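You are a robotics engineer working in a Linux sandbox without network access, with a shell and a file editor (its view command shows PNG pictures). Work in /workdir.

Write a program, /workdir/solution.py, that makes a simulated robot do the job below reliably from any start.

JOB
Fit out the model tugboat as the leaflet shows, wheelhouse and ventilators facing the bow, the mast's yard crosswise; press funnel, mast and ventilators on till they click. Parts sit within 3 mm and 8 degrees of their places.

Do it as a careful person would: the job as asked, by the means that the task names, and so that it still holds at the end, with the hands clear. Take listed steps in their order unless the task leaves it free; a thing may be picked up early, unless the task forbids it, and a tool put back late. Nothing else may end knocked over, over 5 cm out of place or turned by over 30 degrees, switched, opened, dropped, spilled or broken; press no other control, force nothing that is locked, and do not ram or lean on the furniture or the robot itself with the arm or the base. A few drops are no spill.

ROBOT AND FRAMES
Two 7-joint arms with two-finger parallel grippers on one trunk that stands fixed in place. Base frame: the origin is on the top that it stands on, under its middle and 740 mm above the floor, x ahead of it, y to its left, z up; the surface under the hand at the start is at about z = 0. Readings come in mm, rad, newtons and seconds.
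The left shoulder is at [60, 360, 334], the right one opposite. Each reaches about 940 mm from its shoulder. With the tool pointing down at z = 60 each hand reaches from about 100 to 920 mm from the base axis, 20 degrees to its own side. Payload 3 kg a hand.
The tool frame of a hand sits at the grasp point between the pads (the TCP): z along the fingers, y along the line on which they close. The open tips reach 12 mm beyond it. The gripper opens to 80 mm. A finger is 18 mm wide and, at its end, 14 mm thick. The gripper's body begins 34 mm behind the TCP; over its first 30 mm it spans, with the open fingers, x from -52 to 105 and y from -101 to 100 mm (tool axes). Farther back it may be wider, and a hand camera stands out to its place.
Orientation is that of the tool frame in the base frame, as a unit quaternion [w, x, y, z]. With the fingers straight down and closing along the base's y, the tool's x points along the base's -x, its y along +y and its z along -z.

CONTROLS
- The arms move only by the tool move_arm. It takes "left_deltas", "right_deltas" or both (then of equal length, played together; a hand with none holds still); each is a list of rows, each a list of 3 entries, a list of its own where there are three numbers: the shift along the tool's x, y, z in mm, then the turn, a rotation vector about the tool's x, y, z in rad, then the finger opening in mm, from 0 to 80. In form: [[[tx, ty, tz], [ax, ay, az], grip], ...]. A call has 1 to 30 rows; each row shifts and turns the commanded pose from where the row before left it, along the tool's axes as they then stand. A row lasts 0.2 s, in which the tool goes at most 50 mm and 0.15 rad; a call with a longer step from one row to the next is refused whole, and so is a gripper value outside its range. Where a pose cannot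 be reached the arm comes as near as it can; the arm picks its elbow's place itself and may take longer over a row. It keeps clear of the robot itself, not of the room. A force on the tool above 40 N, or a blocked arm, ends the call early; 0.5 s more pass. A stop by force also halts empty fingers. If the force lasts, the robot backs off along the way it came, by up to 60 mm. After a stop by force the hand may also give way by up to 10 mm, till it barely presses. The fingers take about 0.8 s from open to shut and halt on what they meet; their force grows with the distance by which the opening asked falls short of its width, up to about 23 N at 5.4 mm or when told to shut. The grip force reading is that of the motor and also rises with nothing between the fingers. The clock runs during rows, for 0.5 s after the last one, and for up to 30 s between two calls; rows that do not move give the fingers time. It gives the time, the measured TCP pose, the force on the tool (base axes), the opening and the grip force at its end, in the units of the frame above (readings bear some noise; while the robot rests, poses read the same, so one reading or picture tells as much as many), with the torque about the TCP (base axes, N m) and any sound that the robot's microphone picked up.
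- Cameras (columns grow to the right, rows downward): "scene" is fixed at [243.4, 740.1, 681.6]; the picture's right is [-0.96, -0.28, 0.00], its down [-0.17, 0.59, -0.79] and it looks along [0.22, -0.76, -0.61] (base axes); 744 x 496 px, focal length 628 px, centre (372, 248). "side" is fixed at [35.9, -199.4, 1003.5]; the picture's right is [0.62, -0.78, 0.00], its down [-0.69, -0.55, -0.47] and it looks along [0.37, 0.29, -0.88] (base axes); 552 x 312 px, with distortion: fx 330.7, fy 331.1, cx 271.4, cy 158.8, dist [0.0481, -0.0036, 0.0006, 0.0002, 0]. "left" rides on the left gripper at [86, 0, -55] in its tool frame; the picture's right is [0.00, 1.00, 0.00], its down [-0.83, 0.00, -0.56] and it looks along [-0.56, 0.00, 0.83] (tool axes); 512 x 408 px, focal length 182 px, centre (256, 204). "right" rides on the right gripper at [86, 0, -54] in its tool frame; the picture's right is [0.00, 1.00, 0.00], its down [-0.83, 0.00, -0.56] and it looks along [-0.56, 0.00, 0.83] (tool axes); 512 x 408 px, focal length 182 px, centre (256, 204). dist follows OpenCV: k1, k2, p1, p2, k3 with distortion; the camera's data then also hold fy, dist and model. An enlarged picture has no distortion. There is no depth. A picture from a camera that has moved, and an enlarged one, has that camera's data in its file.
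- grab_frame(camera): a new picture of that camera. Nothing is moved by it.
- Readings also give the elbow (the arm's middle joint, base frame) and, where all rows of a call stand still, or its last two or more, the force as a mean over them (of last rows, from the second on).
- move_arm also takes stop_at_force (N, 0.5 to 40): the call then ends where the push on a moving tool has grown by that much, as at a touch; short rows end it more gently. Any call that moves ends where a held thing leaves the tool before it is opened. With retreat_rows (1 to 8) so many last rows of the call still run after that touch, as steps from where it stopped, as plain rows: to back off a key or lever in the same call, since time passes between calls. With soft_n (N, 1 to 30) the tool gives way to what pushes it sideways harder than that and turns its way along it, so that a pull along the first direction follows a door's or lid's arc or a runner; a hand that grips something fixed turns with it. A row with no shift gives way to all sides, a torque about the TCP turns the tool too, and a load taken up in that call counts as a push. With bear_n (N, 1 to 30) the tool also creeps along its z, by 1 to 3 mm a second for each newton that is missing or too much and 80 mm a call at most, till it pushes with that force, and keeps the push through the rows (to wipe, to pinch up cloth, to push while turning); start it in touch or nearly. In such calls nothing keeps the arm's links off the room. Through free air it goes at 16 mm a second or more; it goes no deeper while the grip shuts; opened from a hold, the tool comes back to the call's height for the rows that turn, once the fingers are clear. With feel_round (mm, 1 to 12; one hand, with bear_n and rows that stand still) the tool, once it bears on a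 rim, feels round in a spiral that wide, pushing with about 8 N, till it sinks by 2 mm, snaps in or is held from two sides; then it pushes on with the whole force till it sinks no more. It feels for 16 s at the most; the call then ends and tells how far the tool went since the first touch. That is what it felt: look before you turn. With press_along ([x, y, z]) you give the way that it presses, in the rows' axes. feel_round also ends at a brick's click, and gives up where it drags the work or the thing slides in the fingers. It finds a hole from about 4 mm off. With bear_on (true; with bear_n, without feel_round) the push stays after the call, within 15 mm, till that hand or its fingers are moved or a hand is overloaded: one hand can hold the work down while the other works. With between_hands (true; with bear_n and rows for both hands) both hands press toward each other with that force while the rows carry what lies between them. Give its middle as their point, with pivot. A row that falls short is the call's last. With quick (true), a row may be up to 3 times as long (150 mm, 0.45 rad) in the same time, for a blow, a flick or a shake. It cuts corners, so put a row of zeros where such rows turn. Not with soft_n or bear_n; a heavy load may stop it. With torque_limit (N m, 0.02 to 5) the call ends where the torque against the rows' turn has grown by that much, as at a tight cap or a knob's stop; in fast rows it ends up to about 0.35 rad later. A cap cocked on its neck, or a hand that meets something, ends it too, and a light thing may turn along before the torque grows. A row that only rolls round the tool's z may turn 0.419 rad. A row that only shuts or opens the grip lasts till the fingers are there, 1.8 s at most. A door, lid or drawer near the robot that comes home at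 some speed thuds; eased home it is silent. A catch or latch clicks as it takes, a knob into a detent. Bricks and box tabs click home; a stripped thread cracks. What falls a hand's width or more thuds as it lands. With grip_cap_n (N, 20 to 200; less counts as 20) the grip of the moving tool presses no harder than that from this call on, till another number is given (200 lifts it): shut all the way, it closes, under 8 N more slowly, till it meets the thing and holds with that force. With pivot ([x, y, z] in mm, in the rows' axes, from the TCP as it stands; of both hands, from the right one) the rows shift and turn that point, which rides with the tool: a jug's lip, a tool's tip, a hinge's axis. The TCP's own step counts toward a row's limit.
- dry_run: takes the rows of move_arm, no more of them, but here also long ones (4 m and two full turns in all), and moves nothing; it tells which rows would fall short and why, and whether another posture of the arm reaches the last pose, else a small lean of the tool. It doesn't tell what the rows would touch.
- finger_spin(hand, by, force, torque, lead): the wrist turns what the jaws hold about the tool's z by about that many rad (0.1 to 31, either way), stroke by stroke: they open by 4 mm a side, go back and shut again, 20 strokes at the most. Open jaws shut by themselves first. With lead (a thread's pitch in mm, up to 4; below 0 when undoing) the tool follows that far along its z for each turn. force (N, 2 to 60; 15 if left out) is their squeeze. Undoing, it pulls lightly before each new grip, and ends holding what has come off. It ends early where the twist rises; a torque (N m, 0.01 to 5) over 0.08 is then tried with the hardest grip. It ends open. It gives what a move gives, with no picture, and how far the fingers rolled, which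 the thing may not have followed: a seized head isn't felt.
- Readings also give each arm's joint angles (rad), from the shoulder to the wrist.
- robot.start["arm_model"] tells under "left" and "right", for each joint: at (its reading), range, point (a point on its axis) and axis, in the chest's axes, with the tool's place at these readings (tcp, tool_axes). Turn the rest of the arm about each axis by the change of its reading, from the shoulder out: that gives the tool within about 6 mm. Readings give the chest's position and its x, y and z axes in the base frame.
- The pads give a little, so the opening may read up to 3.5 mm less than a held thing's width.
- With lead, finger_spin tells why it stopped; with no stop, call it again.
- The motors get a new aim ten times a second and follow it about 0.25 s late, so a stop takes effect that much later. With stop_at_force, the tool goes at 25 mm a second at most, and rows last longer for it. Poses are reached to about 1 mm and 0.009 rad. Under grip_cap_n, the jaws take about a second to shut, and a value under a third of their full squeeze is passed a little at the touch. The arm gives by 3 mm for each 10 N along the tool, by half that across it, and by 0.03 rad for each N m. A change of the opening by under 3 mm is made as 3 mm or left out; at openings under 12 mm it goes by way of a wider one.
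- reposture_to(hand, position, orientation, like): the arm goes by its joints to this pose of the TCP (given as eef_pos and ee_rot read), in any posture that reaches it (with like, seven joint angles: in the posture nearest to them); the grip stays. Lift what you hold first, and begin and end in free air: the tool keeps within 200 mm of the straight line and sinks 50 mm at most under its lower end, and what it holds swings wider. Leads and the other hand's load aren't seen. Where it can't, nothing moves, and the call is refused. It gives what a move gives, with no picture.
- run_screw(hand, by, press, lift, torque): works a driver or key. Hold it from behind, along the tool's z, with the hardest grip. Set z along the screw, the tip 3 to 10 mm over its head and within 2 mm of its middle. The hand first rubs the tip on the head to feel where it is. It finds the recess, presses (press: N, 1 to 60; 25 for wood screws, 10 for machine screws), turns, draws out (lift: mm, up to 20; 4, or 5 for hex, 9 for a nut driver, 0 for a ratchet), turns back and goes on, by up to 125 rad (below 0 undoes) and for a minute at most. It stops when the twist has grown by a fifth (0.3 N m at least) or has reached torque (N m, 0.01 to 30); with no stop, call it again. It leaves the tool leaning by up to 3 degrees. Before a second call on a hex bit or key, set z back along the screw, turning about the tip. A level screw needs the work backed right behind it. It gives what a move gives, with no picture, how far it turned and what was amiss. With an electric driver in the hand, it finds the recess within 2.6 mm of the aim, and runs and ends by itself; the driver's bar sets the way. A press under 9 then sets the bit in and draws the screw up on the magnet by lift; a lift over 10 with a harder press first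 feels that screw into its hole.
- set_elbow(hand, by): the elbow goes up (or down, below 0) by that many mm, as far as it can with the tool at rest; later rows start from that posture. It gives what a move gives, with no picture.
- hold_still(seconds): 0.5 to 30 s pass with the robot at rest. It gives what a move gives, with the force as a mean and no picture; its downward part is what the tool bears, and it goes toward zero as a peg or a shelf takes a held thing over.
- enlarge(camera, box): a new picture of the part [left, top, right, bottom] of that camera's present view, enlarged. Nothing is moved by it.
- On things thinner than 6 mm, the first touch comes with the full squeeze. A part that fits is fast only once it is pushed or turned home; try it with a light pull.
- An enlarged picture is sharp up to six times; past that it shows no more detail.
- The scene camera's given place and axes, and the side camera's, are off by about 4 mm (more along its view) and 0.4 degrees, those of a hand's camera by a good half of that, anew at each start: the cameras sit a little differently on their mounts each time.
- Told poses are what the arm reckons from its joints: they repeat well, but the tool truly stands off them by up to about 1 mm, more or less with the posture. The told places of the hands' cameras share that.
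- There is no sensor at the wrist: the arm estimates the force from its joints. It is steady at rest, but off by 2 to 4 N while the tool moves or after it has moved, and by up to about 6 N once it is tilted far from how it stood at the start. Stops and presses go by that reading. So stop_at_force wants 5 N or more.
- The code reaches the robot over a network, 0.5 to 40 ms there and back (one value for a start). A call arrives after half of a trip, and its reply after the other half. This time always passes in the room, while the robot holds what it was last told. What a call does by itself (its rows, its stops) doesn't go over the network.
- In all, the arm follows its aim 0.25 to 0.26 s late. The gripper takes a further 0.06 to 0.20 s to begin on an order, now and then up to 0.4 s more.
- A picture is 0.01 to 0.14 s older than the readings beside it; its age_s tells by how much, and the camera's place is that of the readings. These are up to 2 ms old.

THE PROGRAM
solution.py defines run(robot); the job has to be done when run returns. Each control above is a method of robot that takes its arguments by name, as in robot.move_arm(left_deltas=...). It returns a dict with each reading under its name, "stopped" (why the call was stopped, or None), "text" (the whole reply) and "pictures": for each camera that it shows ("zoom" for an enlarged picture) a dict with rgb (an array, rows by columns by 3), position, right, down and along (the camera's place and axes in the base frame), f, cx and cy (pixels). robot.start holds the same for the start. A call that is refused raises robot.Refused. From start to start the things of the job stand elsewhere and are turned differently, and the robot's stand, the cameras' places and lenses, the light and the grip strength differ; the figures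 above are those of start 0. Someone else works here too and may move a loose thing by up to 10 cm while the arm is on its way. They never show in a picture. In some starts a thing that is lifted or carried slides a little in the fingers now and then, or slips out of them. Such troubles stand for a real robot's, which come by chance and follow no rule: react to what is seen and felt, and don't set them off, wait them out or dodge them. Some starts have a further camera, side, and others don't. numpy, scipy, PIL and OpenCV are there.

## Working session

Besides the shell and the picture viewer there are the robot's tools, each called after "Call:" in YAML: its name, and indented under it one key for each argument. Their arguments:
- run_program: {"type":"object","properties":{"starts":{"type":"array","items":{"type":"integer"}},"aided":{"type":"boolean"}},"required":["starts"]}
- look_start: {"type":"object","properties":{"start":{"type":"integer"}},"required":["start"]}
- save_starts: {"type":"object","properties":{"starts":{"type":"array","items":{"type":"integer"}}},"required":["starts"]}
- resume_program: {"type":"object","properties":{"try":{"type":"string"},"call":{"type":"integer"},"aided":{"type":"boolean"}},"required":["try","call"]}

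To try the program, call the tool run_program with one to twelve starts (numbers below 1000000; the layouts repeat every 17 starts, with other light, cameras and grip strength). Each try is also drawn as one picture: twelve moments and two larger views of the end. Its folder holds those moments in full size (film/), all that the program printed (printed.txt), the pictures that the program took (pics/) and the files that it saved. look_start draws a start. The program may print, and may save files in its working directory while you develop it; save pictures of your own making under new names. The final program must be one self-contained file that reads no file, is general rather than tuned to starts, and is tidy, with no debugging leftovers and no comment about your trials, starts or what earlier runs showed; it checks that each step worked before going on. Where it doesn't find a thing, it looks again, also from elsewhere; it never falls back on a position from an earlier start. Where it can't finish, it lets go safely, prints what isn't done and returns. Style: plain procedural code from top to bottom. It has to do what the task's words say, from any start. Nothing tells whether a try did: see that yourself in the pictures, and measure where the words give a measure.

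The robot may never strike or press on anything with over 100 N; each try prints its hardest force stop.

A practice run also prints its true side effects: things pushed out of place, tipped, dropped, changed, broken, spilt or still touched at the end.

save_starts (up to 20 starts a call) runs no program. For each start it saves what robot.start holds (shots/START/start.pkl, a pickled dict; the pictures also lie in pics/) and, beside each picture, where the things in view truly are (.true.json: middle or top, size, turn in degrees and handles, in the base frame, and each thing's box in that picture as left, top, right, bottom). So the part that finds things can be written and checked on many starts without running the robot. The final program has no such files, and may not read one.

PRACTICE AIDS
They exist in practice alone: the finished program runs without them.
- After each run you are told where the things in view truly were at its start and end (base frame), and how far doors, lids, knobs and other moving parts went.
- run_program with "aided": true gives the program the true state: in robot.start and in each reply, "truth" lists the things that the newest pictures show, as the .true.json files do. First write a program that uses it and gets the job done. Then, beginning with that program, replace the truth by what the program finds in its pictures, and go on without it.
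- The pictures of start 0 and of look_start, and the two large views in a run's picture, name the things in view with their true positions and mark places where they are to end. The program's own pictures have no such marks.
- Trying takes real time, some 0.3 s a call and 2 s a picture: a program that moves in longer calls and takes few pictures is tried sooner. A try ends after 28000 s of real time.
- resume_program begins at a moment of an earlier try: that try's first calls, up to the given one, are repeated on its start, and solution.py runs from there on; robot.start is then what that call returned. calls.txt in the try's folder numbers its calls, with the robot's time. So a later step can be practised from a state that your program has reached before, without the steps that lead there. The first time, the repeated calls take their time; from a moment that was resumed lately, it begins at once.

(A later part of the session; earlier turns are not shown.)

```bash
cd /workdir; cat src/60_look.py src/70_plan.py
```

```text
# ---------------------------------------------------------------- looking

PARTS = ("deckhouse", "wheelhouse", "funnel", "vent 1", "vent 2", "winch", "lifeboat", "mast")


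def camera_pose(picture):
    axes = np.transpose([picture["right"], picture["down"], picture["along"]])
    return frame(Rotation.from_matrix(axes).as_matrix(), picture["position"])


def learn_camera(hand):
    picture = NOW["pictures"][hand]
    return dict(camera=inverse(tool_pose(hand)) @ camera_pose(picture), f=picture["f"],
                centre=np.array([picture["cx"], picture["cy"]]), size=np.array(picture["rgb"].shape[1::-1]))


def view_from(hand, tool):
    """What a hand's camera takes in with the tool in a pose, without the picture."""
    arm = ARMS[hand]
    camera, fingers = tool @ arm["camera"], solid(hand_pieces(NOW[hand + "_finger_gap"])[:9])
    return dict(to_camera=inverse(camera), eye=camera[:3, 3], f=arm["f"], centre=arm["centre"], size=arm["size"],
                tool=tool, hands=[(fingers, tool)])


def look(robot, hand, points=None):
    """A view from a hand's camera, enlarged as far as it still shows the points."""
    arm = ARMS[hand]
    size, spots = arm["size"], np.array([(0, 0), arm["size"]])
    if points is not None:
        spots = np.clip(project(view_from(hand, tool_pose(hand)), points)[0], 0, size)
    share = np.clip((np.ptp(spots, axis=0) / size).max(), 1 / 6, 1)
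    corner = np.clip((spots.min(0) + spots.max(0) - share * size) / 2, 0, (1 - share) * size)
    reply = robot.enlarge(camera=hand, box=np.r_[corner, corner + share * size].astype(int).tolist())
    if DEVLOG["n"] < 1: note(list(reply), reply["text"])  #DEV
    NOW.update(reply)
    picture = NOW["pictures"]["zoom"]
    image = cv2.GaussianBlur(picture["rgb"].astype(np.float32), (0, 0), 1)
    tool, tint = frame(camera_pose(picture)[:3, :3] @ arm["camera"][:3, :3].T, tool_pose(hand)[:3, 3]), tints(image)
    if "green" not in arm and (tint[..., 0] < -0.15).mean() > 0.03:
        arm["green"] = np.median(tint[tint[..., 0] < -0.15], axis=0)
    view = dict(view_from(hand, tool), image=image, tint=tint - arm.get("green", 0), f=picture["f"],
                centre=np.array([picture["cx"], picture["cy"]]) - 0.5, size=np.array(image.shape[1::-1]))
    keep(view, hand)  #DEV
    return view


def surround(shape, pose, margin):
    """Points that frame a shape with a margin."""
    corners = carry(pose, shape["corners"])
    return np.concatenate([corners + s * margin * axis for s in SIDES for axis in np.eye(3)])


def calibrate(robot, hand):
    """Finds how a camera really sits on its hand, from where it sees the open fingers."""
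    fingers = model(finger_pieces(81.2), 1)
    view = dict(look(robot, hand, surround(fingers, tool_pose(hand), 6)), hands=[])
    fits = [fit(fingers, view["tool"] @ shift(*start), [view], (), (4, 3, 2, 1.5, 1), leeway(3, 0), 0.001)
            for start in ((0, 0, 0), (2, 0, 3), (-2, 0, -3), (0, 3, 0), (0, -3, 0))]
    pose, share = max(fits, key=lambda result: result[1])
    if share > 0.4:
        ARMS[hand]["camera"] = inverse(pose) @ view["tool"] @ ARMS[hand]["camera"]
    note("mount", hand, ARMS[hand]["camera"][:3, 3], share)  #DEV


def patches(mask):
    """The pixels of the largest patches in a mask."""
    _, labels, stats, _ = cv2.connectedComponentsWithStats(cv2.morphologyEx(mask.astype(np.uint8), cv2.MORPH_OPEN, np.ones((3, 3))))
    areas = np.r_[0, stats[1:, cv2.CC_STAT_AREA]]
    return np.argwhere((areas > 0.15 * areas.max())[labels])[:, ::-1]


def outline_of(view, mask, z):
    """The pose, with x along it, and the length of the rectangle round patches that lie at a height."""
    spots = patches(mask)
    if len(spots) < 100:
        return np.eye(4), 0
    centre, sides, angle = cv2.minAreaRect(on_level(view, spots, z)[:, :2].astype(np.float32))
    return shift(*centre, z) @ turn(Z, (angle + 90 * (sides[1] > sides[0])) % 180), max(sides)


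def find_board_and_hull(view):
    """Notes where the board and the hull are; False if the view does not show both."""
    board, length = outline_of(view, likeness(view["tint"], TINTS["board"]) > 0.3, BOARD_HEIGHT)
    if abs(length - 2 * BOARD_HALF[1]) > 40:
        return False
    board = fit(model(board_pieces()[:1], 6), board @ shift(0, 0, -BOARD_HEIGHT) @ turn(Z, -90), [view], (), (12, 8, 5, 4),
                leeway((10, 10, 0), (0, 0, 3)), 0.001)[0]
    over = np.abs(carry(inverse(board), on_level(view, pixels(view), DECK_HEIGHT))[:, :2]) < BOARD_HALF - (0, 60)
    hull, length = outline_of(view, (likeness(view["tint"], TINTS["deck"]) > 0.3) & over.all(1).reshape(view["image"].shape[:2]), DECK_HEIGHT)
    hull, share = max((fit(SHAPES["hull"], hull @ turn(Z, angle) @ shift(along, 0, 0), [view], (), (12, 8, 5, 3), leeway((10, 10, 0), (0, 0, 5)), 0.001)
                       for angle in (0, 180) for along in (-12, 0, 12)), key=lambda result: result[1])
    note("board", board[:3, 3], board[1, 0], "hull", length, hull[:3, 3], hull[0, 0], share)  #DEV
    if share > 0.45:
        PLACES.update(board=board, hull=PLACES.get("hull", hull))
        move_boat("hull", hull)
    return share > 0.45


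def get_bearings(robot):
    """Has each camera look over the whole board, to learn its colours and its mount and to find the hull."""
    for hand, side in zip(HANDS, SIDES):
        set_grip(robot, hand, 80)
        for x, y in ((340, 60 * side), (380, 200 * side), (380, -80 * side)):
            travel_to_best(robot, [[shift(x, y, 335) @ turn(Y, 10) @ DOWN]], 0, [hand])
            calibrate(robot, hand)
            view = look(robot, hand)
            if "green" in ARMS[hand] and find_board_and_hull(view):
                break
    if "hull" not in PLACES:
        raise Setback("the hull was not found")


def overview(robot, place, tilt):
    """Views of the ground round a place, from high above."""
    hand, _ = travel_to_best(robot, [[shift(place[0] + 42, place[1], 310) @ turn(Y, tilt) @ DOWN]], 0)
    return [look(robot, hand, [(place[0] + x, place[1] + y, 0) for x in xs for y in (-half, half)])
            for xs, half in (((-130, 190), 200), ((-215, -20), 130), ((-40, 190), 140))]


def survey(robot, attempt):
    """Views of the board and the table round it, from other places at each attempt."""
    offset, tilt = ((0, 20), (-60, 5), (70, 25))[attempt % 3]
    views = [view for y in (-270, -90, 270, 90) for view in overview(robot, carry(PLACES["board"], (offset / 2, y + offset, 0)), tilt)]
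    move_boat("hull", fit(SHAPES["hull"], PLACES["hull"], views, things("hull"), (4, 3, 2, 1.5), leeway(3, (0, 0, 1)), 1)[0])
    card = model(leaflet_pieces(), 4)
    pose, share = max((fit(card, PLACES["board"] @ shift(x, y, 0), views, things(), (12, 8, 5, 3), leeway((10, 10, 0), (0, 0, 3)), 0.5)
                       for x in (160, 178) for y in range(-80, 81, 16)), key=lambda result: result[1])
    note("leaflet", share, inverse(PLACES["board"]) @ pose)  #DEV
    if share > 0.55:
        PLACES["leaflet"] = pose
    return views


def viewpoints(name):
    """Pairs of tool poses, side by side, from which a part can be seen closely, and a cost for each pair."""
    shape, surroundings, ways, costs = SHAPES[kind_of(name)], scene(), [], []
    middle, skin = carry(PLACES[name], shape["middle"]), carry(PLACES[name], shape["skin"][:30])
    for heading in range(0, 360, 45):
        for tilt in (0, -20, 20, 40):
            for distance in (125, 170, 230):
                aimed = shift(*middle) @ turn(Z, heading) @ turn(Y, tilt) @ DOWN @ shift(0, 0, -distance)
                pair = [aimed @ shift(0, 40 * s, 0) for s in SIDES]
                if all(clearance(hand_body(80), tool, surroundings) >= 25 for tool in (aimed, *pair)):
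                    covered = sum(hidden(body, carry(inverse(pose) @ tool, CAMERA), carry(inverse(pose), skin), 0).mean()
                                  for body, pose in things(name) for tool in pair)
                    ways.append(pair)
                    costs.append(distance / 100 + 0.3 * (tilt < 0) + 0.8 * (tilt > 30) + 3 * covered)
                    break
    return ways, np.array(costs)


def misfit(name):
    """How many mm and degrees a part is off the nearest pose in which it may end."""
    offs = [inverse(seat) @ PLACES[name] for seat in seats(name)]
    middle = SHAPES[kind_of(name)]["middle"]
    angles = [angle_between(off[:3, 2], Z) if kind_of(name) == "funnel" else np.degrees(np.linalg.norm(rotvec(off[:3, :3]))) for off in offs]
    return min(((np.linalg.norm(carry(off, middle) - middle), angle) for off, angle in zip(offs, angles)), key=sum, default=(99, 99))


def in_place(name):
    distance, angle = misfit(name)
    return distance < 2.6 and angle < 7


def sits_right(name, views, shifts):
    """Measures a part that has been put on against what carries it; whether it is in its place."""
    kind, carrier = kind_of(name), SEATS[kind_of(name)][0]
    pose, share = refit(SHAPES[carrier], PLACES[carrier], views, things(carrier), leeway((1.5, 1.5, 0.7), (0.2, 0.2, 1)), shifts)
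    note("carrier after", share, inverse(PLACES[carrier]) @ pose)  #DEV
    if share > 0.45:
        PLACES[name] = pose @ inverse(PLACES[carrier]) @ PLACES[name]
        move_boat(carrier, pose)
    PLACES[name], share = refit(SHAPES[kind], PLACES[name], views, things(name), leeway((1, 1, 2), (2, 2, 4), PLACES[name]), AROUND[:1])
    note("after", name, share, agreement(kind, PLACES[name], views, things(name)), *misfit(name))  #DEV
    show(name + "_left", views, things())  #DEV
    return share > 0.45 and in_place(name)


def inspect(robot, name):
    """Looks at a part closely from two sides and notes its exact pose, or forgets it; returns how sure that is."""
    kind, pose = kind_of(name), PLACES[name]
    try:
        hand, pair = travel_to_best(robot, *viewpoints(name))
    except Setback:
        del PLACES[name]
        return 0
    seated = SEATS[kind][0] in ["hull"] + FITTED and misfit(name)[0] < 6
    points = surround(SHAPES[kind], pose, 35 if seated else 16)
    views = [look(robot, hand, points)]
    glide(robot, hand, pair[0])
    views.append(look(robot, hand, points))
    if seated and sits_right(name, views, AROUND):
        return 1
    del PLACES[name]
    score, pose = recognise(kind, views, floor_under(carry(pose, bulk(kind))), 16, things(), [pose])
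    if score > 0.2:
        score, pose = polish(kind, pose, views, things())
    note("inspect", name, score, pose)  #DEV
    show(name + "_inspect", views, [(SHAPES[kind], pose)], things())  #DEV
    if score < 0.45 or not possible(kind, pose, things()):
        return 0
    PLACES[name] = pose
    return score


def find_parts(robot, names):
    """Looks for those of the parts whose places are not known, again from elsewhere if need be."""
    for attempt in range(3):
        missing = sorted((name for name in names if name not in PLACES), key=lambda name: list(SIGNS).index(kind_of(name)))
        views = survey(robot, attempt) if missing else []
        for name in missing:
            found = []
            for pose in islice(search(kind_of(name), views, things()), 4):
                PLACES[name] = pose
                found.append((inspect(robot, name), PLACES.pop(name, None)))
                if found[-1][0] > 0.56:
                    break
            if best_of(found)[0]:
                PLACES[name] = best_of(found)[1]
# ---------------------------------------------------------------- choosing how to take a part and where to put it

# What each part goes on, where, and the turns about its upright axis that leave it the same.
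SEATS = dict(deckhouse=("hull", [(10, 0, 0)], [0]), wheelhouse=("deckhouse", [(43, 0, 26)], [0]),
             funnel=("deckhouse", [(-8, 0, 26)], range(0, 360, 30)), vent=("deckhouse", [(-49, -15, 26), (-49, 15, 26)], [0]),
             winch=("hull", [(-80, 0, 0)], [0, 180]), lifeboat=("hull", [(-122, 0, 0)], [0]), mast=("hull", [(106, 0, 0)], [0, 180]))

# How each part can be held: the closing direction (None round the upright axis), the width, the middle and a cost.
GRIPS = dict(deckhouse=[(Y, 52, (0, 0, 12), 0), (Y, 52, (22, 0, 12), 0.5), (Y, 52, (-22, 0, 12), 0.5), (Z, 26, (14, 0, 13), 1),
                        (None, 10, (-8, 0, 30.5), 2)],
             wheelhouse=[(Y, 40, (0, 0, 20), 0), (X, 34, (0, 0, 20), 0.3), (Z, 38.5, (0, 14, 19.2), 1), (Z, 38.5, (0, -14, 19.2), 1)],
             winch=[(Y, 34, (0, 0, 19), 0), (X, 16, (0, 0, 20.6), 1)],
             lifeboat=[(X, 24, (0, 0, 23), 0), (X, 24, (0, 5, 23), 0.2), (X, 24, (0, -5, 23), 0.2), (Y, 60, (0, 0, 23), 1.5)],
             funnel=[(None, 28, (0, 0, 36), 0), (None, 28, (0, 0, 48), 0.2), (None, 28, (0, 0, 26), 0.4), (Z, 68, (0, 0, 34), 1.5)],
             vent=[(None, 13, (0, 0, 10.5), 0), (None, 13, (0, 0, 12), 0.1), (Y, 18, (3, 0, 28), 0.6), (Z, 38, (2, 0, 19), 1)],
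             mast=[(None, 12.5, (0, 0, 26), 0), (None, 12.5, (0, 0, 32), 0.3), (None, 7, (0, 0, 50), 1), (None, 6, (0, 0, 76), 5)])
TRIED = []  # the tool poses in which a hand has gone for a part
FAIR = 4  # the cost up to which a move is good enough
RELEASE = 4.5  # how much wider than a part the fingers open to let it go


def seats(name):
    """The poses in which a part may end, leaving out those that another part has taken."""
    carrier, places, turns = SEATS[kind_of(name)]
    poses = [PLACES[carrier] @ shift(*place) @ turn(Z, angle) for place in places for angle in turns]
    return [pose for pose in poses if all(np.linalg.norm((pose - other)[:3, 3]) > 8 for _, other in things(name, "hull", "deckhouse"))]


def stands(name):
    """For each side that a part can rest on, the present one first, poses on free spots where it can be taken anew."""
    kind = kind_of(name)
    reach = BOARD_HALF - SHAPES[kind]["radius"] * 0.8
    spots = carry(PLACES["board"], [(x, y, BOARD_HEIGHT) for x in np.linspace(-reach[0], 0, 6) for y in np.linspace(-0.7, 0.7, 15) * reach[1]])
    free = cKDTree(scene(name)[1][:, :2]).query(spots[:, :2])[0] - SHAPES[kind]["radius"]
    merit = np.minimum(free, 70) - 0.1 * np.linalg.norm(spots[:, :2] - (320, 0), axis=1)
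    first = spots[merit.argmax()]
    second = spots[(merit - 99 * (np.linalg.norm(spots - first, axis=1) < 80)).argmax()]
    alike = [[(angle_between((rest @ turn(Z, angle))[2, :3], PLACES[name][2, :3]), rest @ turn(Z, angle)) for angle in SEATS[kind][2]]
             for rest in RESTS[kind]]
    rests = [rest for _, rest in sorted((min(poses, key=first_of) for poses in alike), key=first_of)]
    groups = [[shift(*spot) @ turn(Z, heading) @ rest for spot in (first, second) for heading in range(0, 360, 30)] for rest in rests]
    if kind == "vent":  # too short to be stood up on the board, as the hand would touch it
        groups[1:] = [[PLACES["hull"] @ shift(-101, y, 0) @ turn(Z, heading) for y in (0, 20) for heading in range(0, 360, 30)]]
    return groups


def grasps(kind, pose):
    """Ways to hold a part that lies in a pose: the cost, the width and the tool's poses in its frame, deepest first."""
    up = pose[2, :3]
    for closing, width, middle, cost in GRIPS[kind]:
        if closing is not None:
            closings = [closing]
        elif abs(up[2]) < 0.7:
            closings = [carry(turn(Z, angle), unit(np.cross(up, Z))) for angle in (0, -7, 7, -14, 14)]
        else:
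            closings = [carry(turn(Z, angle), Y) for angle in range(0, 180, 15)]
        for across in [s * c for c in closings for s in SIDES if abs(c @ up) < 0.4]:
            for pitch in np.arange(-55, 56, 5 if abs(up[2]) < 0.7 else 11):
                ahead = carry(turn(across, pitch), unit((up @ across) * across - up))
                axes = np.c_[np.cross(across, ahead), across, ahead]
                yield (cost + 0.3 * (pitch / 45) ** 2 + 3 * (across @ up) ** 2, width,
                       [frame(axes, middle - depth * ahead) for depth in (1, 4, 6, 7.5, 9)])


def times_tried(tool):
    return sum(np.linalg.norm((tool - old)[:3, 3]) < 9 and abs(tool[:3, 1] @ old[:3, 1]) > 0.9 for old in TRIED)


def view_cost(tool):
    """A cost for a tool pose that leans far over or has its camera low."""
    return (angle_between(tool[:3, 2], -Z) / 75) ** 2 + max(0, 1 - (tool[2, :3] @ CAMERA) / 50) ** 2


def room_to_put(tool, width, surroundings):
    """How far the hand stays off other things as it comes down with a part, lets go and draws back."""
    gap = clearance(hand_body(width + RELEASE, 50), tool, surroundings, 5) + 0.5
    for rise in (8, 16, 30):
        gap = clearance(hand_body(width - 1), shift(0, 0, rise) @ tool, surroundings, gap) if gap > 0 else gap
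    return gap


def room_to_take(kind, pose, grasp, width, surroundings):
    """The widest useful opening for a grasp and how far the hand then stays off everything."""
    alone = surroundings[0], carry(pose, SHAPES[kind]["dots"])
    if clearance(hand_body(width + 3), pose @ grasp, alone, 1) < 0.6:
        return width, 0
    options = [(width + extra, clearance(hand_body(width + extra, 70), pose @ grasp, (alone[0], np.r_[alone[1], surroundings[1]]), extra / 3))
               for extra in (14, 8, 5)]
    return max(options, key=lambda option: option[1])


def choices(name, pose, goals, surroundings):
    """Yields the moves of a part to the goals that keep the hand clear at both ends, the likely best first."""
    kind, pairs, taking = kind_of(name), [], {}
    for index, (cost, width, depths) in enumerate(grasps(kind, pose)):
        cost += 2 * times_tried(pose @ depths[2])
        pairs += [(cost + view_cost(goal @ depths[0]), index, width, depths, goal) for goal in goals if goal[2, :3] @ depths[0][:3, 2] < -0.05]
    for cost, index, width, depths, goal in sorted(pairs, key=lambda pair: pair[0]):
        options = []
        for depth, grasp in enumerate(depths):
            if (index, depth) not in taking:
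                taking[index, depth] = room_to_take(kind, pose, grasp, width, surroundings)
            opening, first = taking[index, depth]
            second = room_to_put(goal @ grasp, width, surroundings) if first > 0.6 else 0
            if second > 0.4:
                options.append(dict(cost=cost + 0.03 * depth ** 2 + 0.6 / first + 0.6 / second, grasp=grasp, width=width, opening=opening, goal=goal))
                if min(first, second) > 3:
                    break
        if options:
            yield min(options, key=lambda option: option["cost"])


def way_in(tool):
    """The poses that the hand passes to take a part, ending with the one that it comes from."""
    return [tool, shift(0, 0, 60) @ tool, tool @ shift(0, 0, -70)]


def way_down(tool):
    """The poses that the hand passes to put a part down, ending with the one that it comes from."""
    return [tool, tool @ shift(0, 0, -50), shift(0, 0, 50) @ tool]


def plan(name, pose, goals, slack=0):
    """The best move of a part from a pose to one of the goals, with the hand that makes it; None if there is none.

    With slack, the part may be let go that far above the goal.
    """
    surroundings, found = scene(name), []
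    raised = [shift(0, 0, slack) @ goal for goal in goals]
    moves = choices(name, pose, raised, (room(columns(113)), surroundings[1]))  # the robot keeps its hands that far off
    for _ in range(8):
        batch = list(islice(moves, 30))
        for hand in HANDS if batch else ():
            costs = postures_for(hand, [way_down(move["goal"] @ move["grasp"]) for move in batch], surroundings)[1]
            left = [dict(move, hand=hand, cost=move["cost"] + cost) for move, cost in zip(batch, costs) if np.isfinite(cost)]
            if left:
                postures, costs = postures_for(hand, [way_in(pose @ move["grasp"]) for move in left], surroundings)
                found += [dict(move, posture=posture, cost=move["cost"] + cost, goal=shift(0, 0, -slack) @ move["goal"])
                          for move, posture, cost in zip(left, postures, costs) if np.isfinite(cost)]
        if any(move["cost"] < FAIR for move in found):
            break
    return min(found, key=lambda move: move["cost"], default=None)


def next_move(name, attempt):
    """The move that takes a part to its seat, or else to a spot from where it can better be taken there."""
    kind, pose = kind_of(name), PLACES[name]
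    direct = plan(name, pose, seats(name))
    if direct and direct["cost"] < FAIR + 1 + 2 * attempt:
        return dict(direct, final=True)
    options, groups = [(direct["cost"], dict(direct, final=True))] if direct else [], stands(name)
    for goals in groups[attempt % len(groups):] + groups[:attempt % len(groups)]:
        for _ in range(5):
            move = plan(name, pose, goals, 3)
            if not move:
                break
            onward = plan(name, move["goal"], seats(name))
            turned = angle_between(move["goal"][2, :3], pose[2, :3]) > 45
            moved = np.linalg.norm(carry(move["goal"], bulk(kind)) - carry(pose, bulk(kind))) > 40
            if onward or turned or moved:
                options.append((max(move["cost"], onward["cost"]) + 1.5 if onward else 100 - turned, dict(move, final=False)))
            if onward and onward["cost"] < FAIR:
                return min(options, key=first_of)[1]
            goals = [goal for goal in goals if gap_between(kind, goal, move["goal"]) > SHAPES[kind]["radius"] / 2]
    return min(options, key=first_of, default=(0, None))[1]


def fingertip_poses(spot):
    """Tool poses in which the shut fingers rest on a spot, each with a cost."""
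    tips, surroundings = np.concatenate([points for _, points in finger_pieces(0)]), (room(columns(113)), scene()[1])
    for tilt in (0, 20, -20, 40):
        for heading in range(0, 360, 30):
            rot = turn(Z, heading) @ turn(Y, tilt) @ DOWN
            points = carry(rot, tips)
            tool = shift(*spot - points[points[:, 2] < points[:, 2].min() + 0.5].mean(0)) @ rot
            if clearance(hand_body(0, 70), shift(0, 0, 2.5) @ tool, surroundings, 2) > 1.5:
                yield tool, abs(tilt) / 30


def pushed(kind, pose, contact, step):
    """The poses that a part slides through as a finger that touches it at a point goes on by a step."""
    for point in contact + np.outer(np.arange(6) / 6, step):
        lever = (point - carry(pose, bulk(kind))) * (1, 1, 0)
        spin = np.cross(lever, step / 6) / (lever @ lever + SHAPES[kind]["radius"] ** 2 / 4)
        pose = nudged(pose, np.r_[step / 6, spin], point)
        yield pose


def ways_to_push(name):
    """For a part that cannot be taken where it lies: ways of the fingertips that push it into the open, and their costs."""
    kind, pose, target = kind_of(name), PLACES[name], carry(PLACES["board"], (-105, 0, 0)) * (1, 0, 0)
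    shape, surroundings = SHAPES[kind], (room(columns(113)), scene(name)[1])
    skin, pushes, ways, costs = carry(pose, shape["skin"]), [], [], []
    for along, across in (turn(Z, angle)[:3, :2].T for angle in range(0, 360, 15)):
        for lane in np.quantile(skin @ across, (0.1, 0.5, 0.9)):
            contact = min(skin[np.abs(skin @ across - lane) < 9], key=lambda point: point @ along, default=skin[0])
            for length in (25, 70):
                path = list(pushed(kind, pose, contact, length * along))
                if all(clearance(shape, shift(0, 0, 5) @ place, surroundings, 1) > 0 for place in path):
                    count = sum(room_to_take(kind, path[-1], depths[3], width, surroundings)[1] > 1
                                for _, width, depths in list(grasps(kind, path[-1]))[::7])
                    cost = 12 / (count + 1) + np.linalg.norm(carry(path[-1], bulk(kind)) - target) / 25
                    pushes.append((cost, floor_under(contact - 18 * along), (length + 7) * along))
    for cost, spot, step in sorted(pushes, key=first_of):
        for tool, lean in fingertip_poses(spot) if len(ways) < 200 else ():
            if all(clearance(hand_body(0, 70), shift(*part * step + 2.5 * Z) @ tool, surroundings, 2) > 1.5 for part in (0.25, 0.5, 0.75, 1)):
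                ways.append([shift(*step) @ tool, tool, tool @ shift(0, 0, -70)])
                costs.append(cost + 2 * times_tried(tool) + 2 * lean + 5 * abs(tool[:3, 2] @ unit(step)))  # a sloping face wedges the part
    return ways, np.array(costs)
```

```bash
cd /workdir; cat src/80_handle.py src/90_run.py; ls runs | tail -20; cat dev/sm.sh dev/lg.sh
```

```text
# ---------------------------------------------------------------- taking a part and putting it on

CLICKING = ("funnel", "vent", "mast")
FORCES = (14, 19, 24, 30)  # the pushes in N that are tried till a part clicks


def home_in(robot, hand, goal):
    """Moves the tool to a pose near by, and again by what it fell short."""
    for _ in range(3):
        glide(robot, hand, goal, 5)
        if np.linalg.norm((tool_pose(hand) - goal)[:3, 3]) < 0.35:
            break
    note("home_in", inverse(goal) @ tool_pose(hand))  #DEV


def look_in_hand(robot, hand, name):
    """Notes how a part sits between the fingers now."""
    shape = SHAPES[kind_of(name)]
    view = look(robot, hand, surround(shape, tool_pose(hand) @ LOAD[name], 8))
    tool = view["tool"]
    pose, share = fit(shape, tool @ LOAD[name], [view], (), (2, 1.5, 1, 0.6), leeway((0.6, 0.4, 0.6), (2, 3, 2), tool), 0.001)
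    slid, better = fit(shape, tool @ LOAD[name], [view], (), (7, 5, 3, 2, 1, 0.6), leeway((4, 0.4, 4), (5, 12, 5), tool), 0.001)
    note("in hand", name, share, LOAD[name] @ inverse(inverse(tool) @ pose), better, inverse(tool) @ slid, inverse(tool) @ pose)  #DEV
    LOAD[name] = inverse(tool) @ (slid if better > share + 0.08 else pose)
    show(name + "_hand", [view], [(shape, tool @ LOAD[name])])  #DEV


def look_before_taking(robot, hand, name):
    """Notes the pose of a part as this hand sees it; returns the view."""
    kind, last = kind_of(name), PLACES[name]
    view = look(robot, hand, surround(SHAPES[kind], last, 20))
    pose, share = refit(SHAPES[kind], last, [view], things(name), leeway((3, 3, 0), (0, 0, 2)), AROUND)
    note("before taking", share, agreement(kind, pose, [view], things(name)), inverse(last) @ pose)  #DEV
    show(name + "_take", [view], things())  #DEV
    if share < (0.45 if agreement(kind, pose, [view], things(name)) > 0.2 else 0.7) or gap_between(kind, last, pose) > 8:
        raise Setback("it is no longer there")
    PLACES[name] = pose
    return view


def take(robot, name, move):
    """Picks a part up, looking at it again on the way."""
    hand, grasp, shape = move["hand"], move["grasp"], SHAPES[kind_of(name)]
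    TRIED.append(PLACES[name] @ grasp)
    set_grip(robot, hand, move["opening"])
    if not travel(robot, hand, move["posture"]):
        raise Setback("the arm does not get there")
    views = [look_before_taking(robot, hand, name)]
    if glide(robot, hand, PLACES[name] @ grasp @ shift(0, 0, -30), 4, stop_at_force=TOUCH):
        raise Setback("the fingers met something")
    views.append(look(robot, hand, surround(shape, PLACES[name], 8)))
    pose, share = fit(shape, PLACES[name], views, things(name), (2, 1.5, 1, 0.6), leeway((1, 1, 0.5), 1.5), 0.2)
    note("near", name, share, inverse(PLACES[name]) @ pose)  #DEV
    show(name + "_near", views[-1:], [(shape, pose)], things(name))  #DEV
    if min(share, fit(shape, pose, views[1:], things(name), (0.6,), leeway(0.3, 0.3), 0.2)[1]) < 0.35:
        raise Setback("it is no longer there")
    PLACES[name] = pose
    home_in(robot, hand, pose @ grasp @ shift(0, 0, -28))
    if glide(robot, hand, pose @ grasp, 2, stop_at_force=TOUCH):
        glide(robot, hand, tool_pose(hand) @ shift(0, 0, -1))
        if (inverse(tool_pose(hand)) @ pose @ grasp)[2, 3] > 4:
            raise Setback("the fingers met something")
    off = inverse(PLACES[name] @ grasp) @ tool_pose(hand)
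    note("grasp off", off)  #DEV
    show(name + "_open", [look(robot, hand, surround(shape, pose, 8))], [(shape, pose)], things(name))  #DEV
    set_grip(robot, hand, 0)
    if not -5 < NOW[hand + "_finger_gap"] - move["width"] < 7:
        set_grip(robot, hand, move["opening"])
        raise Setback("it is not between the fingers as it should be")
    LOAD[name] = inverse(grasp @ shift(off[0, 3], 0, off[2, 3]) @ turn(Y, np.degrees(rotvec(off[:3, :3])[1])))
    glide(robot, hand, shift(0, 0, 60) @ tool_pose(hand), 8)
    look_in_hand(robot, hand, name)


def look_at_seat(robot, hand, name, carrier, seat, views):
    """Adds a view of what a part is to go on, as far as the part leaves it open, and notes where that is."""
    shape, others = SHAPES[carrier], things(name, carrier)
    points = open_edges(hand, tool_pose(hand), name, carrier, seat)
    view = look(robot, hand, np.r_[points - 8, points + 8] if len(points) else None)
    view["hands"].append((SHAPES[kind_of(name)], view["tool"] @ LOAD[name]))
    views.append(view)
    pose, share = refit(shape, PLACES[carrier], views, others, leeway((2, 2, 0.7), (0.2, 0.2, 1)), AROUND[:1] if views[1:] else AROUND)
    note("carrier", carrier, share, inverse(PLACES[carrier]) @ pose)  #DEV
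    show(name + "_carrier", views[-1:], [(shape, pose)], others)  #DEV
    if share < 0.45:
        raise Setback("the boat is not where it was seen")
    move_boat(carrier, pose)


def open_edges(hand, tool, name, carrier, seat):
    """The points on a carrier's edges near a seat that the camera sees past the held part."""
    shape, others = SHAPES[carrier], things(name, carrier) + [(SHAPES[kind_of(name)], tool @ LOAD[name])]
    points = shape["edge"][visible_edges(shape, PLACES[carrier], view_from(hand, tool), others)]
    away = np.linalg.norm(points - seat[:3, 3], axis=1)
    return carry(PLACES[carrier], points[(away < 75) | (away.argsort().argsort() < 100)])


def can_glide(hand, goal, margin):
    """Whether the arm can take the tool straight to a pose near by."""
    tools, surroundings = np.array([shift(*part * (goal - tool_pose(hand))[:3, 3]) @ tool_pose(hand) for part in (0.5, 1)]), scene(*LOAD)
    postures, reached = solve(hand, tools, np.tile(posture_of(hand), (2, 1)), 14)
    return (reached.all() and np.isfinite(strain(hand, postures)).all() and arm_clearance(hand, postures, surroundings).min() > 15
            and all(tool_clearance(hand, tool, surroundings, margin) >= margin for tool in tools))


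def line_up(robot, hand, name, carrier, seat):
    """From above a seat, looks at the boat and the held part and brings the part just over its pegs."""
    above, views = tool_pose(hand), []
    asides = [shift(*carry(turn(Z, angle), (60, 0, 10))) @ above for angle in range(0, 360, 45)]
    asides.sort(key=lambda tool: -(np.linalg.norm(open_edges(hand, tool, name, carrier, seat) - (PLACES[carrier] @ seat)[:3, 3], axis=1) < 90).sum())
    for aside in islice((tool for tool in asides if can_glide(hand, tool, 12)), 1):
        glide(robot, hand, aside, 15)
        look_at_seat(robot, hand, name, carrier, seat, views)
        glide(robot, hand, above, 15)
    for rise in (18, 12):
        look_in_hand(robot, hand, name)
        look_at_seat(robot, hand, name, carrier, seat, views)
        home_in(robot, hand, shift(0, 0, rise) @ PLACES[carrier] @ seat @ inverse(LOAD[name]))


def listen(name):
    """Notes whether the last call made a part click."""
    if any(line.startswith("heard") and ("snap" in line or "click" in line) for line in NOW["text"].splitlines()):
        CLICKED.add(name)


def push_down(robot, hand, name, force, **options):
    """Presses straight down on a part with a force, unless it has clicked home."""
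    if name not in CLICKED:
        rows = [[[0, 0, 0], [0, 0, 0], ARMS[hand]["grip"]]] * 12
        act(robot.move_arm, **{hand + "_deltas": rows}, bear_n=force, press_along=(-tool_pose(hand)[2, :3]).tolist(), **options)
        listen(name)


def height_over(hand, goal):
    return (tool_pose(hand) - goal)[2, 3]


def press_on(robot, hand, name, seat):
    """Lowers the held part onto its pegs and presses it home; False if it stays up on them."""
    goal = seat @ inverse(LOAD[name])
    glide(robot, hand, shift(0, 0, -2) @ goal, 1.5, stop_at_force=TOUCH)
    listen(name)
    note("down", (tool_pose(hand) - goal)[:3, 3])  #DEV
    if 1.5 < height_over(hand, goal) < 7:
        push_down(robot, hand, name, 14)
    if height_over(hand, goal) > 4:
        push_down(robot, hand, name, 10, feel_round=3)
    for force in FORCES if kind_of(name) in CLICKING else ():
        if -3 < height_over(hand, goal) < 4:
            push_down(robot, hand, name, force)
    look_in_hand(robot, hand, name)
    note("pressed", name in CLICKED, (tool_pose(hand) - goal)[:3, 3], inverse(seat) @ tool_pose(hand) @ LOAD[name])  #DEV
    return name in CLICKED or height_over(hand, seat @ inverse(LOAD[name])) < 3.5


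def let_go(robot, hand, name, pose, height):
    """Opens the fingers round a part that now rests in a pose, rises to a height if the hand sank lower, and draws back."""
    grasp, width = inverse(LOAD.pop(name)), round(NOW[hand + "_finger_gap"] + 1)
    PLACES[name] = pose
    opening, _ = room_to_take(kind_of(name), pose, grasp, width, scene(name))
    set_grip(robot, hand, min(80, max(opening, width + RELEASE)))
    if tool_pose(hand)[2, 3] < height - 1:
        glide(robot, hand, shift(0, 0, height - tool_pose(hand)[2, 3]) @ tool_pose(hand), 5)
    draw_back(robot, hand, 50)


def put_on(robot, hand, name, goal):
    """Carries the held part to its seat and puts it on."""
    carrier = SEATS[kind_of(name)][0]
    seat = inverse(PLACES[carrier]) @ goal
    travel_to_best(robot, [way_down(goal @ inverse(LOAD[name]))], 0, [hand])
    for _ in range(3):
        line_up(robot, hand, name, carrier, seat)
        goal = PLACES[carrier] @ seat
        tool = goal @ inverse(LOAD[name])
        if clearance(hand_body(round(NOW[hand + "_finger_gap"])), tool, scene(name)) < -1.5:
            raise Setback("it has slid too far in the fingers")
        if press_on(robot, hand, name, goal):
            return let_go(robot, hand, name, goal, tool[2, 3])
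        glide(robot, hand, shift(0, 0, 50) @ tool_pose(hand), 8)
    raise Setback("it does not go on")


def put_down(robot, hand, name, pose):
    """Carries the held part to a pose in which it can rest and sets it down there."""
    travel_to_best(robot, [way_down(pose @ inverse(LOAD[name]))], 0, [hand])
    look_in_hand(robot, hand, name)
    goal = pose @ inverse(LOAD[name])
    if not glide(robot, hand, shift(0, 0, 10) @ goal, 8, stop_at_force=TOUCH):
        glide(robot, hand, shift(0, 0, -1.5) @ goal, 1.5, stop_at_force=6)
    let_go(robot, hand, name, pose, goal[2, 3] + 4)


def reach_with_tips(robot, name, ways, costs):
    """Brings the shut fingers down by the best of some ways; returns the hand and the way, as this hand sees it."""
    for hand in HANDS:
        set_grip(robot, hand, 0)
    hand, way = travel_to_best(robot, ways, costs)
    TRIED.append(way[-2])
    last = PLACES[name]
    look_before_taking(robot, hand, name)
    way = [shift(*(PLACES[name] - last)[:3, 3]) @ tool for tool in way]
    if not glide(robot, hand, shift(0, 0, 5) @ way[-2], 3, stop_at_force=TOUCH):
        glide(robot, hand, shift(0, 0, -2) @ way[-2], 1, stop_at_force=5)
    return hand, way


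def press_from_above(robot, name):
    """Presses a part that stands on its peg home with the fingertips."""
    tools = list(fingertip_poses(carry(PLACES[name], (0, 0, SHAPES[kind_of(name)]["corners"][:, 2].max()))))
    hand, way = reach_with_tips(robot, name, [[tool, tool @ shift(0, 0, -70)] for tool, _ in tools], np.array([3 * cost for _, cost in tools]))
    listen(name)
    for force in FORCES if -1.8 < height_over(hand, way[0]) < 4 else ():
        push_down(robot, hand, name, force)
    glide(robot, hand, shift(0, 0, 5) @ way[0])
    glide(robot, hand, way[1], 8)


def push_aside(robot, name):
    """Pushes a part into the open with the fingertips just above the ground."""
    hand, (end, start, _) = reach_with_tips(robot, name, *ways_to_push(name))
    step = (end - start)[:3, 3]
    note("push", name, start, step, height_over(hand, start))  #DEV
    if height_over(hand, start) < 3.5:
        glide(robot, hand, shift(0, 0, 1.5) @ tool_pose(hand))
        glide(robot, hand, shift(*step) @ tool_pose(hand), 3, stop_at_force=BUMP)
        glide(robot, hand, shift(*-5 * unit(step)) @ tool_pose(hand))
        PLACES[name] = shift(*0.6 * step) @ PLACES[name]
    draw_back(robot, hand, 70)
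# ---------------------------------------------------------------- the job

def free_hands(robot):
    """After a setback: sets a held part down, if it can where it was taken, and draws back from what is near."""
    for hand in HANDS:
        for name in list(LOAD) if holding(hand) else ():
            for pose in [PLACES[name]] + stands(name)[0][::5]:
                with suppress(Setback, robot.Refused):
                    if LOAD:
                        put_down(robot, hand, name, pose)
            with suppress(Setback):
                if LOAD:
                    glide(robot, hand, shift(0, 0, -tool_pose(hand)[2, 3]) @ tool_pose(hand), 10, stop_at_force=6)
                    let_go(robot, hand, name, tool_pose(hand) @ LOAD[name], 0)
        if not parked(hand) and tool_clearance(hand, tool_pose(hand), scene(), 20) < 20:
            draw_back(robot, hand, 45)


def take_stock(robot):
    """Finds the boat and all loose parts anew."""
    loose = [name for name in PARTS if name not in FITTED]
    get_bearings(robot)
    for name in loose:
        PLACES.pop(name, None)
    find_parts(robot, loose)


def make_room(robot, name):
    """For a part that cannot be taken where it lies: moves a loose neighbour away, or else pushes the part itself."""
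    near = cKDTree(carry(PLACES[name], SHAPES[kind_of(name)]["dots"]))
    for other in [other for other in PARTS if other in PLACES and other not in (name, *FITTED)]:
        if near.query(carry(PLACES[other], SHAPES[kind_of(other)]["dots"]))[0].min() < 35 and inspect(robot, other):
            move = plan(other, PLACES[other], stands(other)[0], 3)
            if move:
                take(robot, other, move)
                return put_down(robot, move["hand"], other, move["goal"])
    push_aside(robot, name)


def advance(robot, name, attempt):
    """Does the next step with a part whose pose is known; True if it is in its place after that."""
    if not in_place(name):
        move = next_move(name, attempt)
        note("move", name, move and {k: fmt(v) for k, v in move.items() if k != "posture"})  #DEV
        if not move:
            make_room(robot, name)
            return False
        take(robot, name, move)
        if not move["final"]:
            put_down(robot, move["hand"], name, move["goal"])
            return False
        put_on(robot, move["hand"], name, move["goal"])
        view = look(robot, move["hand"], surround(SHAPES[kind_of(name)], PLACES[name], 35))
        if not sits_right(name, [view], AROUND[:1]) and name not in CLICKED:
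            return False
    if kind_of(name) in CLICKING and name not in CLICKED:
        press_from_above(robot, name)
    return name in CLICKED or kind_of(name) not in CLICKING


def fit_part(robot, name):
    """Works at a part till it sits in its place, looking anew before each step."""
    setbacks = 0
    TRIED.clear()
    for attempt in range(12):
        try:
            if "hull" not in PLACES or setbacks == 3:
                setbacks = 0
                take_stock(robot)
            elif name in PLACES:
                inspect(robot, name)
            find_parts(robot, [name])
            if name not in PLACES or advance(robot, name, attempt):
                break
        except (Setback, robot.Refused) as setback:
            print(f"{name}: {setback}")
            note("SETBACK", name, setback)  #DEV
            setbacks += 1
            free_hands(robot)
    if name in CLICKED or (name in PLACES and in_place(name)):
        FITTED.append(name)


def run(robot):
    try: main(robot)  #DEV
    except Exception as e:  #DEV
        import traceback; note(traceback.format_exc()); print("CRASH", repr(e)[:80])  #DEV
def main(robot):  #DEV
    NOW.update(robot.start)
    for hand in HANDS:
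        ARMS[hand] = dict(learn_joints(hand), **learn_camera(hand), grip=80)
    for name in PARTS:
        if SEATS[kind_of(name)][0] in ["hull"] + FITTED:
            fit_part(robot, name)
    for name in ("wheelhouse", "winch", "lifeboat"):  # these only sit on their pegs, so see that they still do
        if name in FITTED:
            FITTED.remove(name)
            fit_part(robot, name)
    for hand in HANDS:
        park(robot, hand)
    undone = [f"{name} is not in its place" for name in PARTS if name not in FITTED or not in_place(name)]
    undone += [f"{name} was not heard to click" for name in FITTED if kind_of(name) in CLICKING and name not in CLICKED]
    print("Not done: " + "; ".join(undone) if undone else "The tugboat is fitted out.")
016_start2
016_start4
016_start5
017_start5
018_start9
019_start2
019_start4
019_start5
020_start12
020_start2
020_start3
020_start4
020_start5
020_start9
021_start0
021_start1
021_start6
021_start7
021_start8
021_start9
#!/bin/bash
# sm.sh runprefix : compact summary of anomalies
for d in /workdir/runs/$1_start*; do echo "== $(basename $d) $(tail -1 $d/log.txt | awk '{print $1}')s: moves $(grep -c ' move ' $d/log.txt) surveys $(grep -c ' leaflet ' $d/log.txt) noway $(grep -c 'no way' $d/log.txt) pushes $(grep -c ' push ' $d/log.txt) feel $(grep -c 'feel_round' $d/log.txt) bumps $(grep ' ! ' $d/log.txt | grep -c "stop_at_force': 15")";
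grep "SETBACK\|passed its limit\|blocked\|Traceback" $d/log.txt | sed "s/row [0-9]* ([a-z]* hand): //; s/(the readings.*after//; s/F \[.*\] g/g/" | cut -c1-150 | head -${N:-6}; done
#!/bin/bash
# lg.sh rundir [from-pattern]
grep -v '^ *[0-9]* ~' /workdir/runs/$1/log.txt | grep -v '^  File\|^    [a-z^]' | sed -n "/${2:-move}/,\$p" | grep -v "home_in\|grasp off" | grep -v "${X:-in hand\| carrier [dha]\| near \|before tak}" | sed "s/'grasp.*'width'/w/; s/'goal.*'hand'//; s/'opening'/o/; s/'//g; s/row [0-9]* ([a-z]* hand): //; s/the force on the tool changed.*/touch/" | cut -c1-${W:-150}
```

```bash
cd /workdir/dev; N=20 ./sm.sh 021; X=zzz W=190 ./lg.sh 021_start7 "move mast"
```

```text
== 021_start0 854s: moves 8 surveys 1 noway 0 pushes 0 feel 0 bumps 1
== 021_start1 2094s: moves 20 surveys 7 noway 0 pushes 0 feel 0 bumps 0
 547 SETBACK vent 2 it has left the fingers
 669 SETBACK vent 2 it has left the fingers
1040 SETBACK vent 2 no arm gets there
1166 SETBACK vent 2 no arm gets there
1184 SETBACK vent 2 no arm gets there
1206 SETBACK vent 2 no arm gets there
1388 SETBACK vent 2 no arm gets there
1459 SETBACK vent 2 no arm gets there
1518 SETBACK vent 2 no arm gets there
1687 SETBACK vent 2 no arm gets there
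== 021_start6 5189s: moves 42 surveys 15 noway 5 pushes 0 feel 3 bumps 2
 334 ! mov l t238.7 [412.8 44.0 143.0|4.1 -162.7 -5.4] g 33.40  the force on the tool passed its limit at 42 N   
 340 ! mov l t241.8 [411.2 43.1 138.4|4.1 -162.4 -5.1] g 33.40 {'stop_at_force': 8} the force on the tool passed its limit at 40 N   
 455 SETBACK wheelhouse it does not go on
 511 SETBACK wheelhouse it is no longer there
 942 SETBACK vent 1 the fingers met something
1227 SETBACK vent 2 it is no longer there
1589 SETBACK vent 2 no arm gets there
1615 SETBACK vent 2 no arm gets there
1895 SETBACK vent 2 it has left the fingers
2104 SETBACK vent 2 the boat is not where it was seen
2199 SETBACK vent 2 the boat is not where it was seen
2443 SETBACK vent 2 the boat is not where it was seen
2536 SETBACK vent 2 the boat is not where it was seen
2638 SETBACK vent 2 the boat is not where it was seen
2843 SETBACK vent 2 the boat is not where it was seen
3002 SETBACK lifeboat the arm does not get there
3027 SETBACK lifeboat the arm does not get there
3115 SETBACK lifeboat the arm does not get there
3302 SETBACK lifeboat the arm does not get there
3424 SETBACK lifeboat it has left the fingers
== 021_start7 1685s: moves 15 surveys 4 noway 0 pushes 0 feel 2 bumps 0
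 577 SETBACK vent 2 it has left the fingers
1125 SETBACK winch it has left the fingers
== 021_start8 1208s: moves 12 surveys 2 noway 2 pushes 0 feel 0 bumps 0
 404 SETBACK wheelhouse it is no longer there
 623 SETBACK vent 1 the arm does not get there
 738 SETBACK vent 2 the arm does not get there
== 021_start9 1411s: moves 14 surveys 1 noway 0 pushes 2 feel 1 bumps 1
 577 SETBACK vent 1 it is no longer there
1500 move mast {cost: 1.06, w: 12.50, o: 26.50, : left, final: False}
1508 before taking 0.77 0.42 [-0.1 -0.7 -0.2|0.0 -0.0 -0.0]
1510 near mast 0.78 [0.4 0.1 0.0|0.0 -0.3 -0.1]
1518 in hand mast 0.86 [-0.0 0.0 -0.0|-1.3 -0.1 0.3] 0.87 [26.2 -0.3 6.7|123.1 -2.7 -129.2] [26.2 -0.3 6.7|123.1 -2.7 -129.2]
1533 in hand mast 0.89 [0.3 -0.0 -0.3|-0.1 0.1 0.0] 0.89 [25.8 -0.3 7.1|123.4 -2.7 -129.1] [25.9 -0.3 7.0|123.4 -2.7 -129.2]
1568 inspect mast 0.70 [289.9 -25.1 17.2|17.5 -94.0 35.9]
1570 move mast {cost: 3.45, w: 12.50, o: 26.50, : left, final: True}
1588 before taking 0.82 0.75 [0.2 0.7 0.8|0.2 -0.1 -0.0]
1591 near mast 0.85 [-0.5 0.1 0.4|0.2 0.8 -0.0]
1601 in hand mast 0.91 [-0.8 0.2 0.1|-0.3 -0.3 0.8] 0.91 [-25.6 0.1 12.1|11.8 96.4 9.3] [-25.6 0.1 12.1|11.8 96.4 9.4]
1617 carrier hull 0.97 [0.0 -1.0 0.0|-0.0 0.0 -0.2]
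1620 in hand mast 0.68 [-0.0 -0.3 -0.6|-1.9 -0.3 -0.2] 0.68 [-25.5 -0.1 12.9|13.9 96.4 11.8] [-25.5 -0.1 12.9|13.1 96.6 11.0]
1620 carrier hull 0.96 [-0.1 0.1 0.2|0.0 0.0 -0.0]
1625 in hand mast 0.67 [0.0 0.0 -0.0|0.0 -0.1 -0.0] 0.68 [-25.5 -0.0 13.0|14.5 96.9 12.2] [-25.5 -0.1 13.0|13.0 96.7 11.0]
1625 carrier hull 0.96 [0.0 -0.1 0.0|0.1 0.0 0.0]
1631 ! mov l t1186.3 [412.6 5.6 104.3|63.2 -81.3 54.8] F [ 2.8 -1.4  2.6] g 11.20 {stop_at_force: 8} touch
1631 down [ 0.36 -0.32  1.5 ]
1642 ! mov l t1192.1 [412.9 5.8 102.9|62.6 -81.1 55.0] F [-0.2  0.4 19.7] g 11.20 {bear_n: 19}  heard: snap
1643 in hand mast 0.63 [0.0 -0.4 0.2|-2.2 -0.2 0.3] 0.64 [-25.5 0.0 12.9|17.1 96.6 14.4] [-25.5 -0.0 12.9|15.0 96.7 12.6]
1643 pressed True [ 0.66 -0.12  0.1 ] [-0.1 -0.5 0.2|0.4 0.4 2.3]
1648 carrier after 0.90 [0.4 -0.5 -0.2|-0.2 -0.1 -0.1]
1648 after mast 0.68 0.64 0.89 3.36
1665 carrier after 0.75 [-1.6 -0.0 0.0|-0.2 -0.0 -0.1]
1665 after wheelhouse 0.79 0.78 2.42 1.05
1672 carrier after 0.98 [0.6 -0.4 -0.3|-0.3 0.1 0.2]
1672 after winch 0.73 0.72 1.65 1.38
1679 carrier after 0.98 [-0.2 0.4 0.2|-0.1 0.0 -0.0]
1679 after lifeboat 0.95 0.73 0.26 0.26
```

```bash
cd /workdir/dev; ls ../runs/021_start7 | grep -i mast; cat m.py; python m.py 3 400 $(ls ../runs/021_start7/s*mast*.jpg | tail -9)
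```

```text
s028_mast_inspect.jpg
s201_mast_inspect.jpg
s202_mast_take.jpg
s203_mast_near.jpg
s204_mast_open.jpg
s205_mast_hand.jpg
s206_mast_hand.jpg
s208_mast_inspect.jpg
s209_mast_take.jpg
s210_mast_near.jpg
s211_mast_open.jpg
s212_mast_hand.jpg
s213_mast_carrier.jpg
s214_mast_hand.jpg
s215_mast_carrier.jpg
s216_mast_hand.jpg
s217_mast_carrier.jpg
s218_mast_hand.jpg
s219_mast_left.jpg
import sys,glob,cv2,numpy as np
sys.path.insert(0,'/workdir/dev')
from grid import tile
cols=int(sys.argv[1]);h=int(sys.argv[2]);F=[f for a in sys.argv[3:] for f in sorted(glob.glob(a))]
ims=[]
for f in F:
    im=cv2.imread(f);im=cv2.resize(im,None,fx=h/im.shape[0],fy=h/im.shape[0],interpolation=cv2.INTER_AREA)
    cv2.putText(im,f.split('/')[-1][:-4],(2,11),0,0.38,(0,255,255),1,cv2.LINE_AA);ims.append(im)
W=max(i.shape[1] for i in ims)
if len({i.shape[1] for i in ims})>1:
    rows=[[]];lim=cols*min(i.shape[1] for i in ims)
    for i in ims:
        if sum(x.shape[1] for x in rows[-1])+i.shape[1]>lim+4: rows.append([])
        rows[-1].append(i)
    cv2.imwrite('/tmp/m.png',np.vstack([np.pad(np.hstack(r),((0,0),(0,lim+4-sum(x.shape[1] for x in r)),(0,0))) for r in rows]))
else: tile(ims,cols,'/tmp/m.png')
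```

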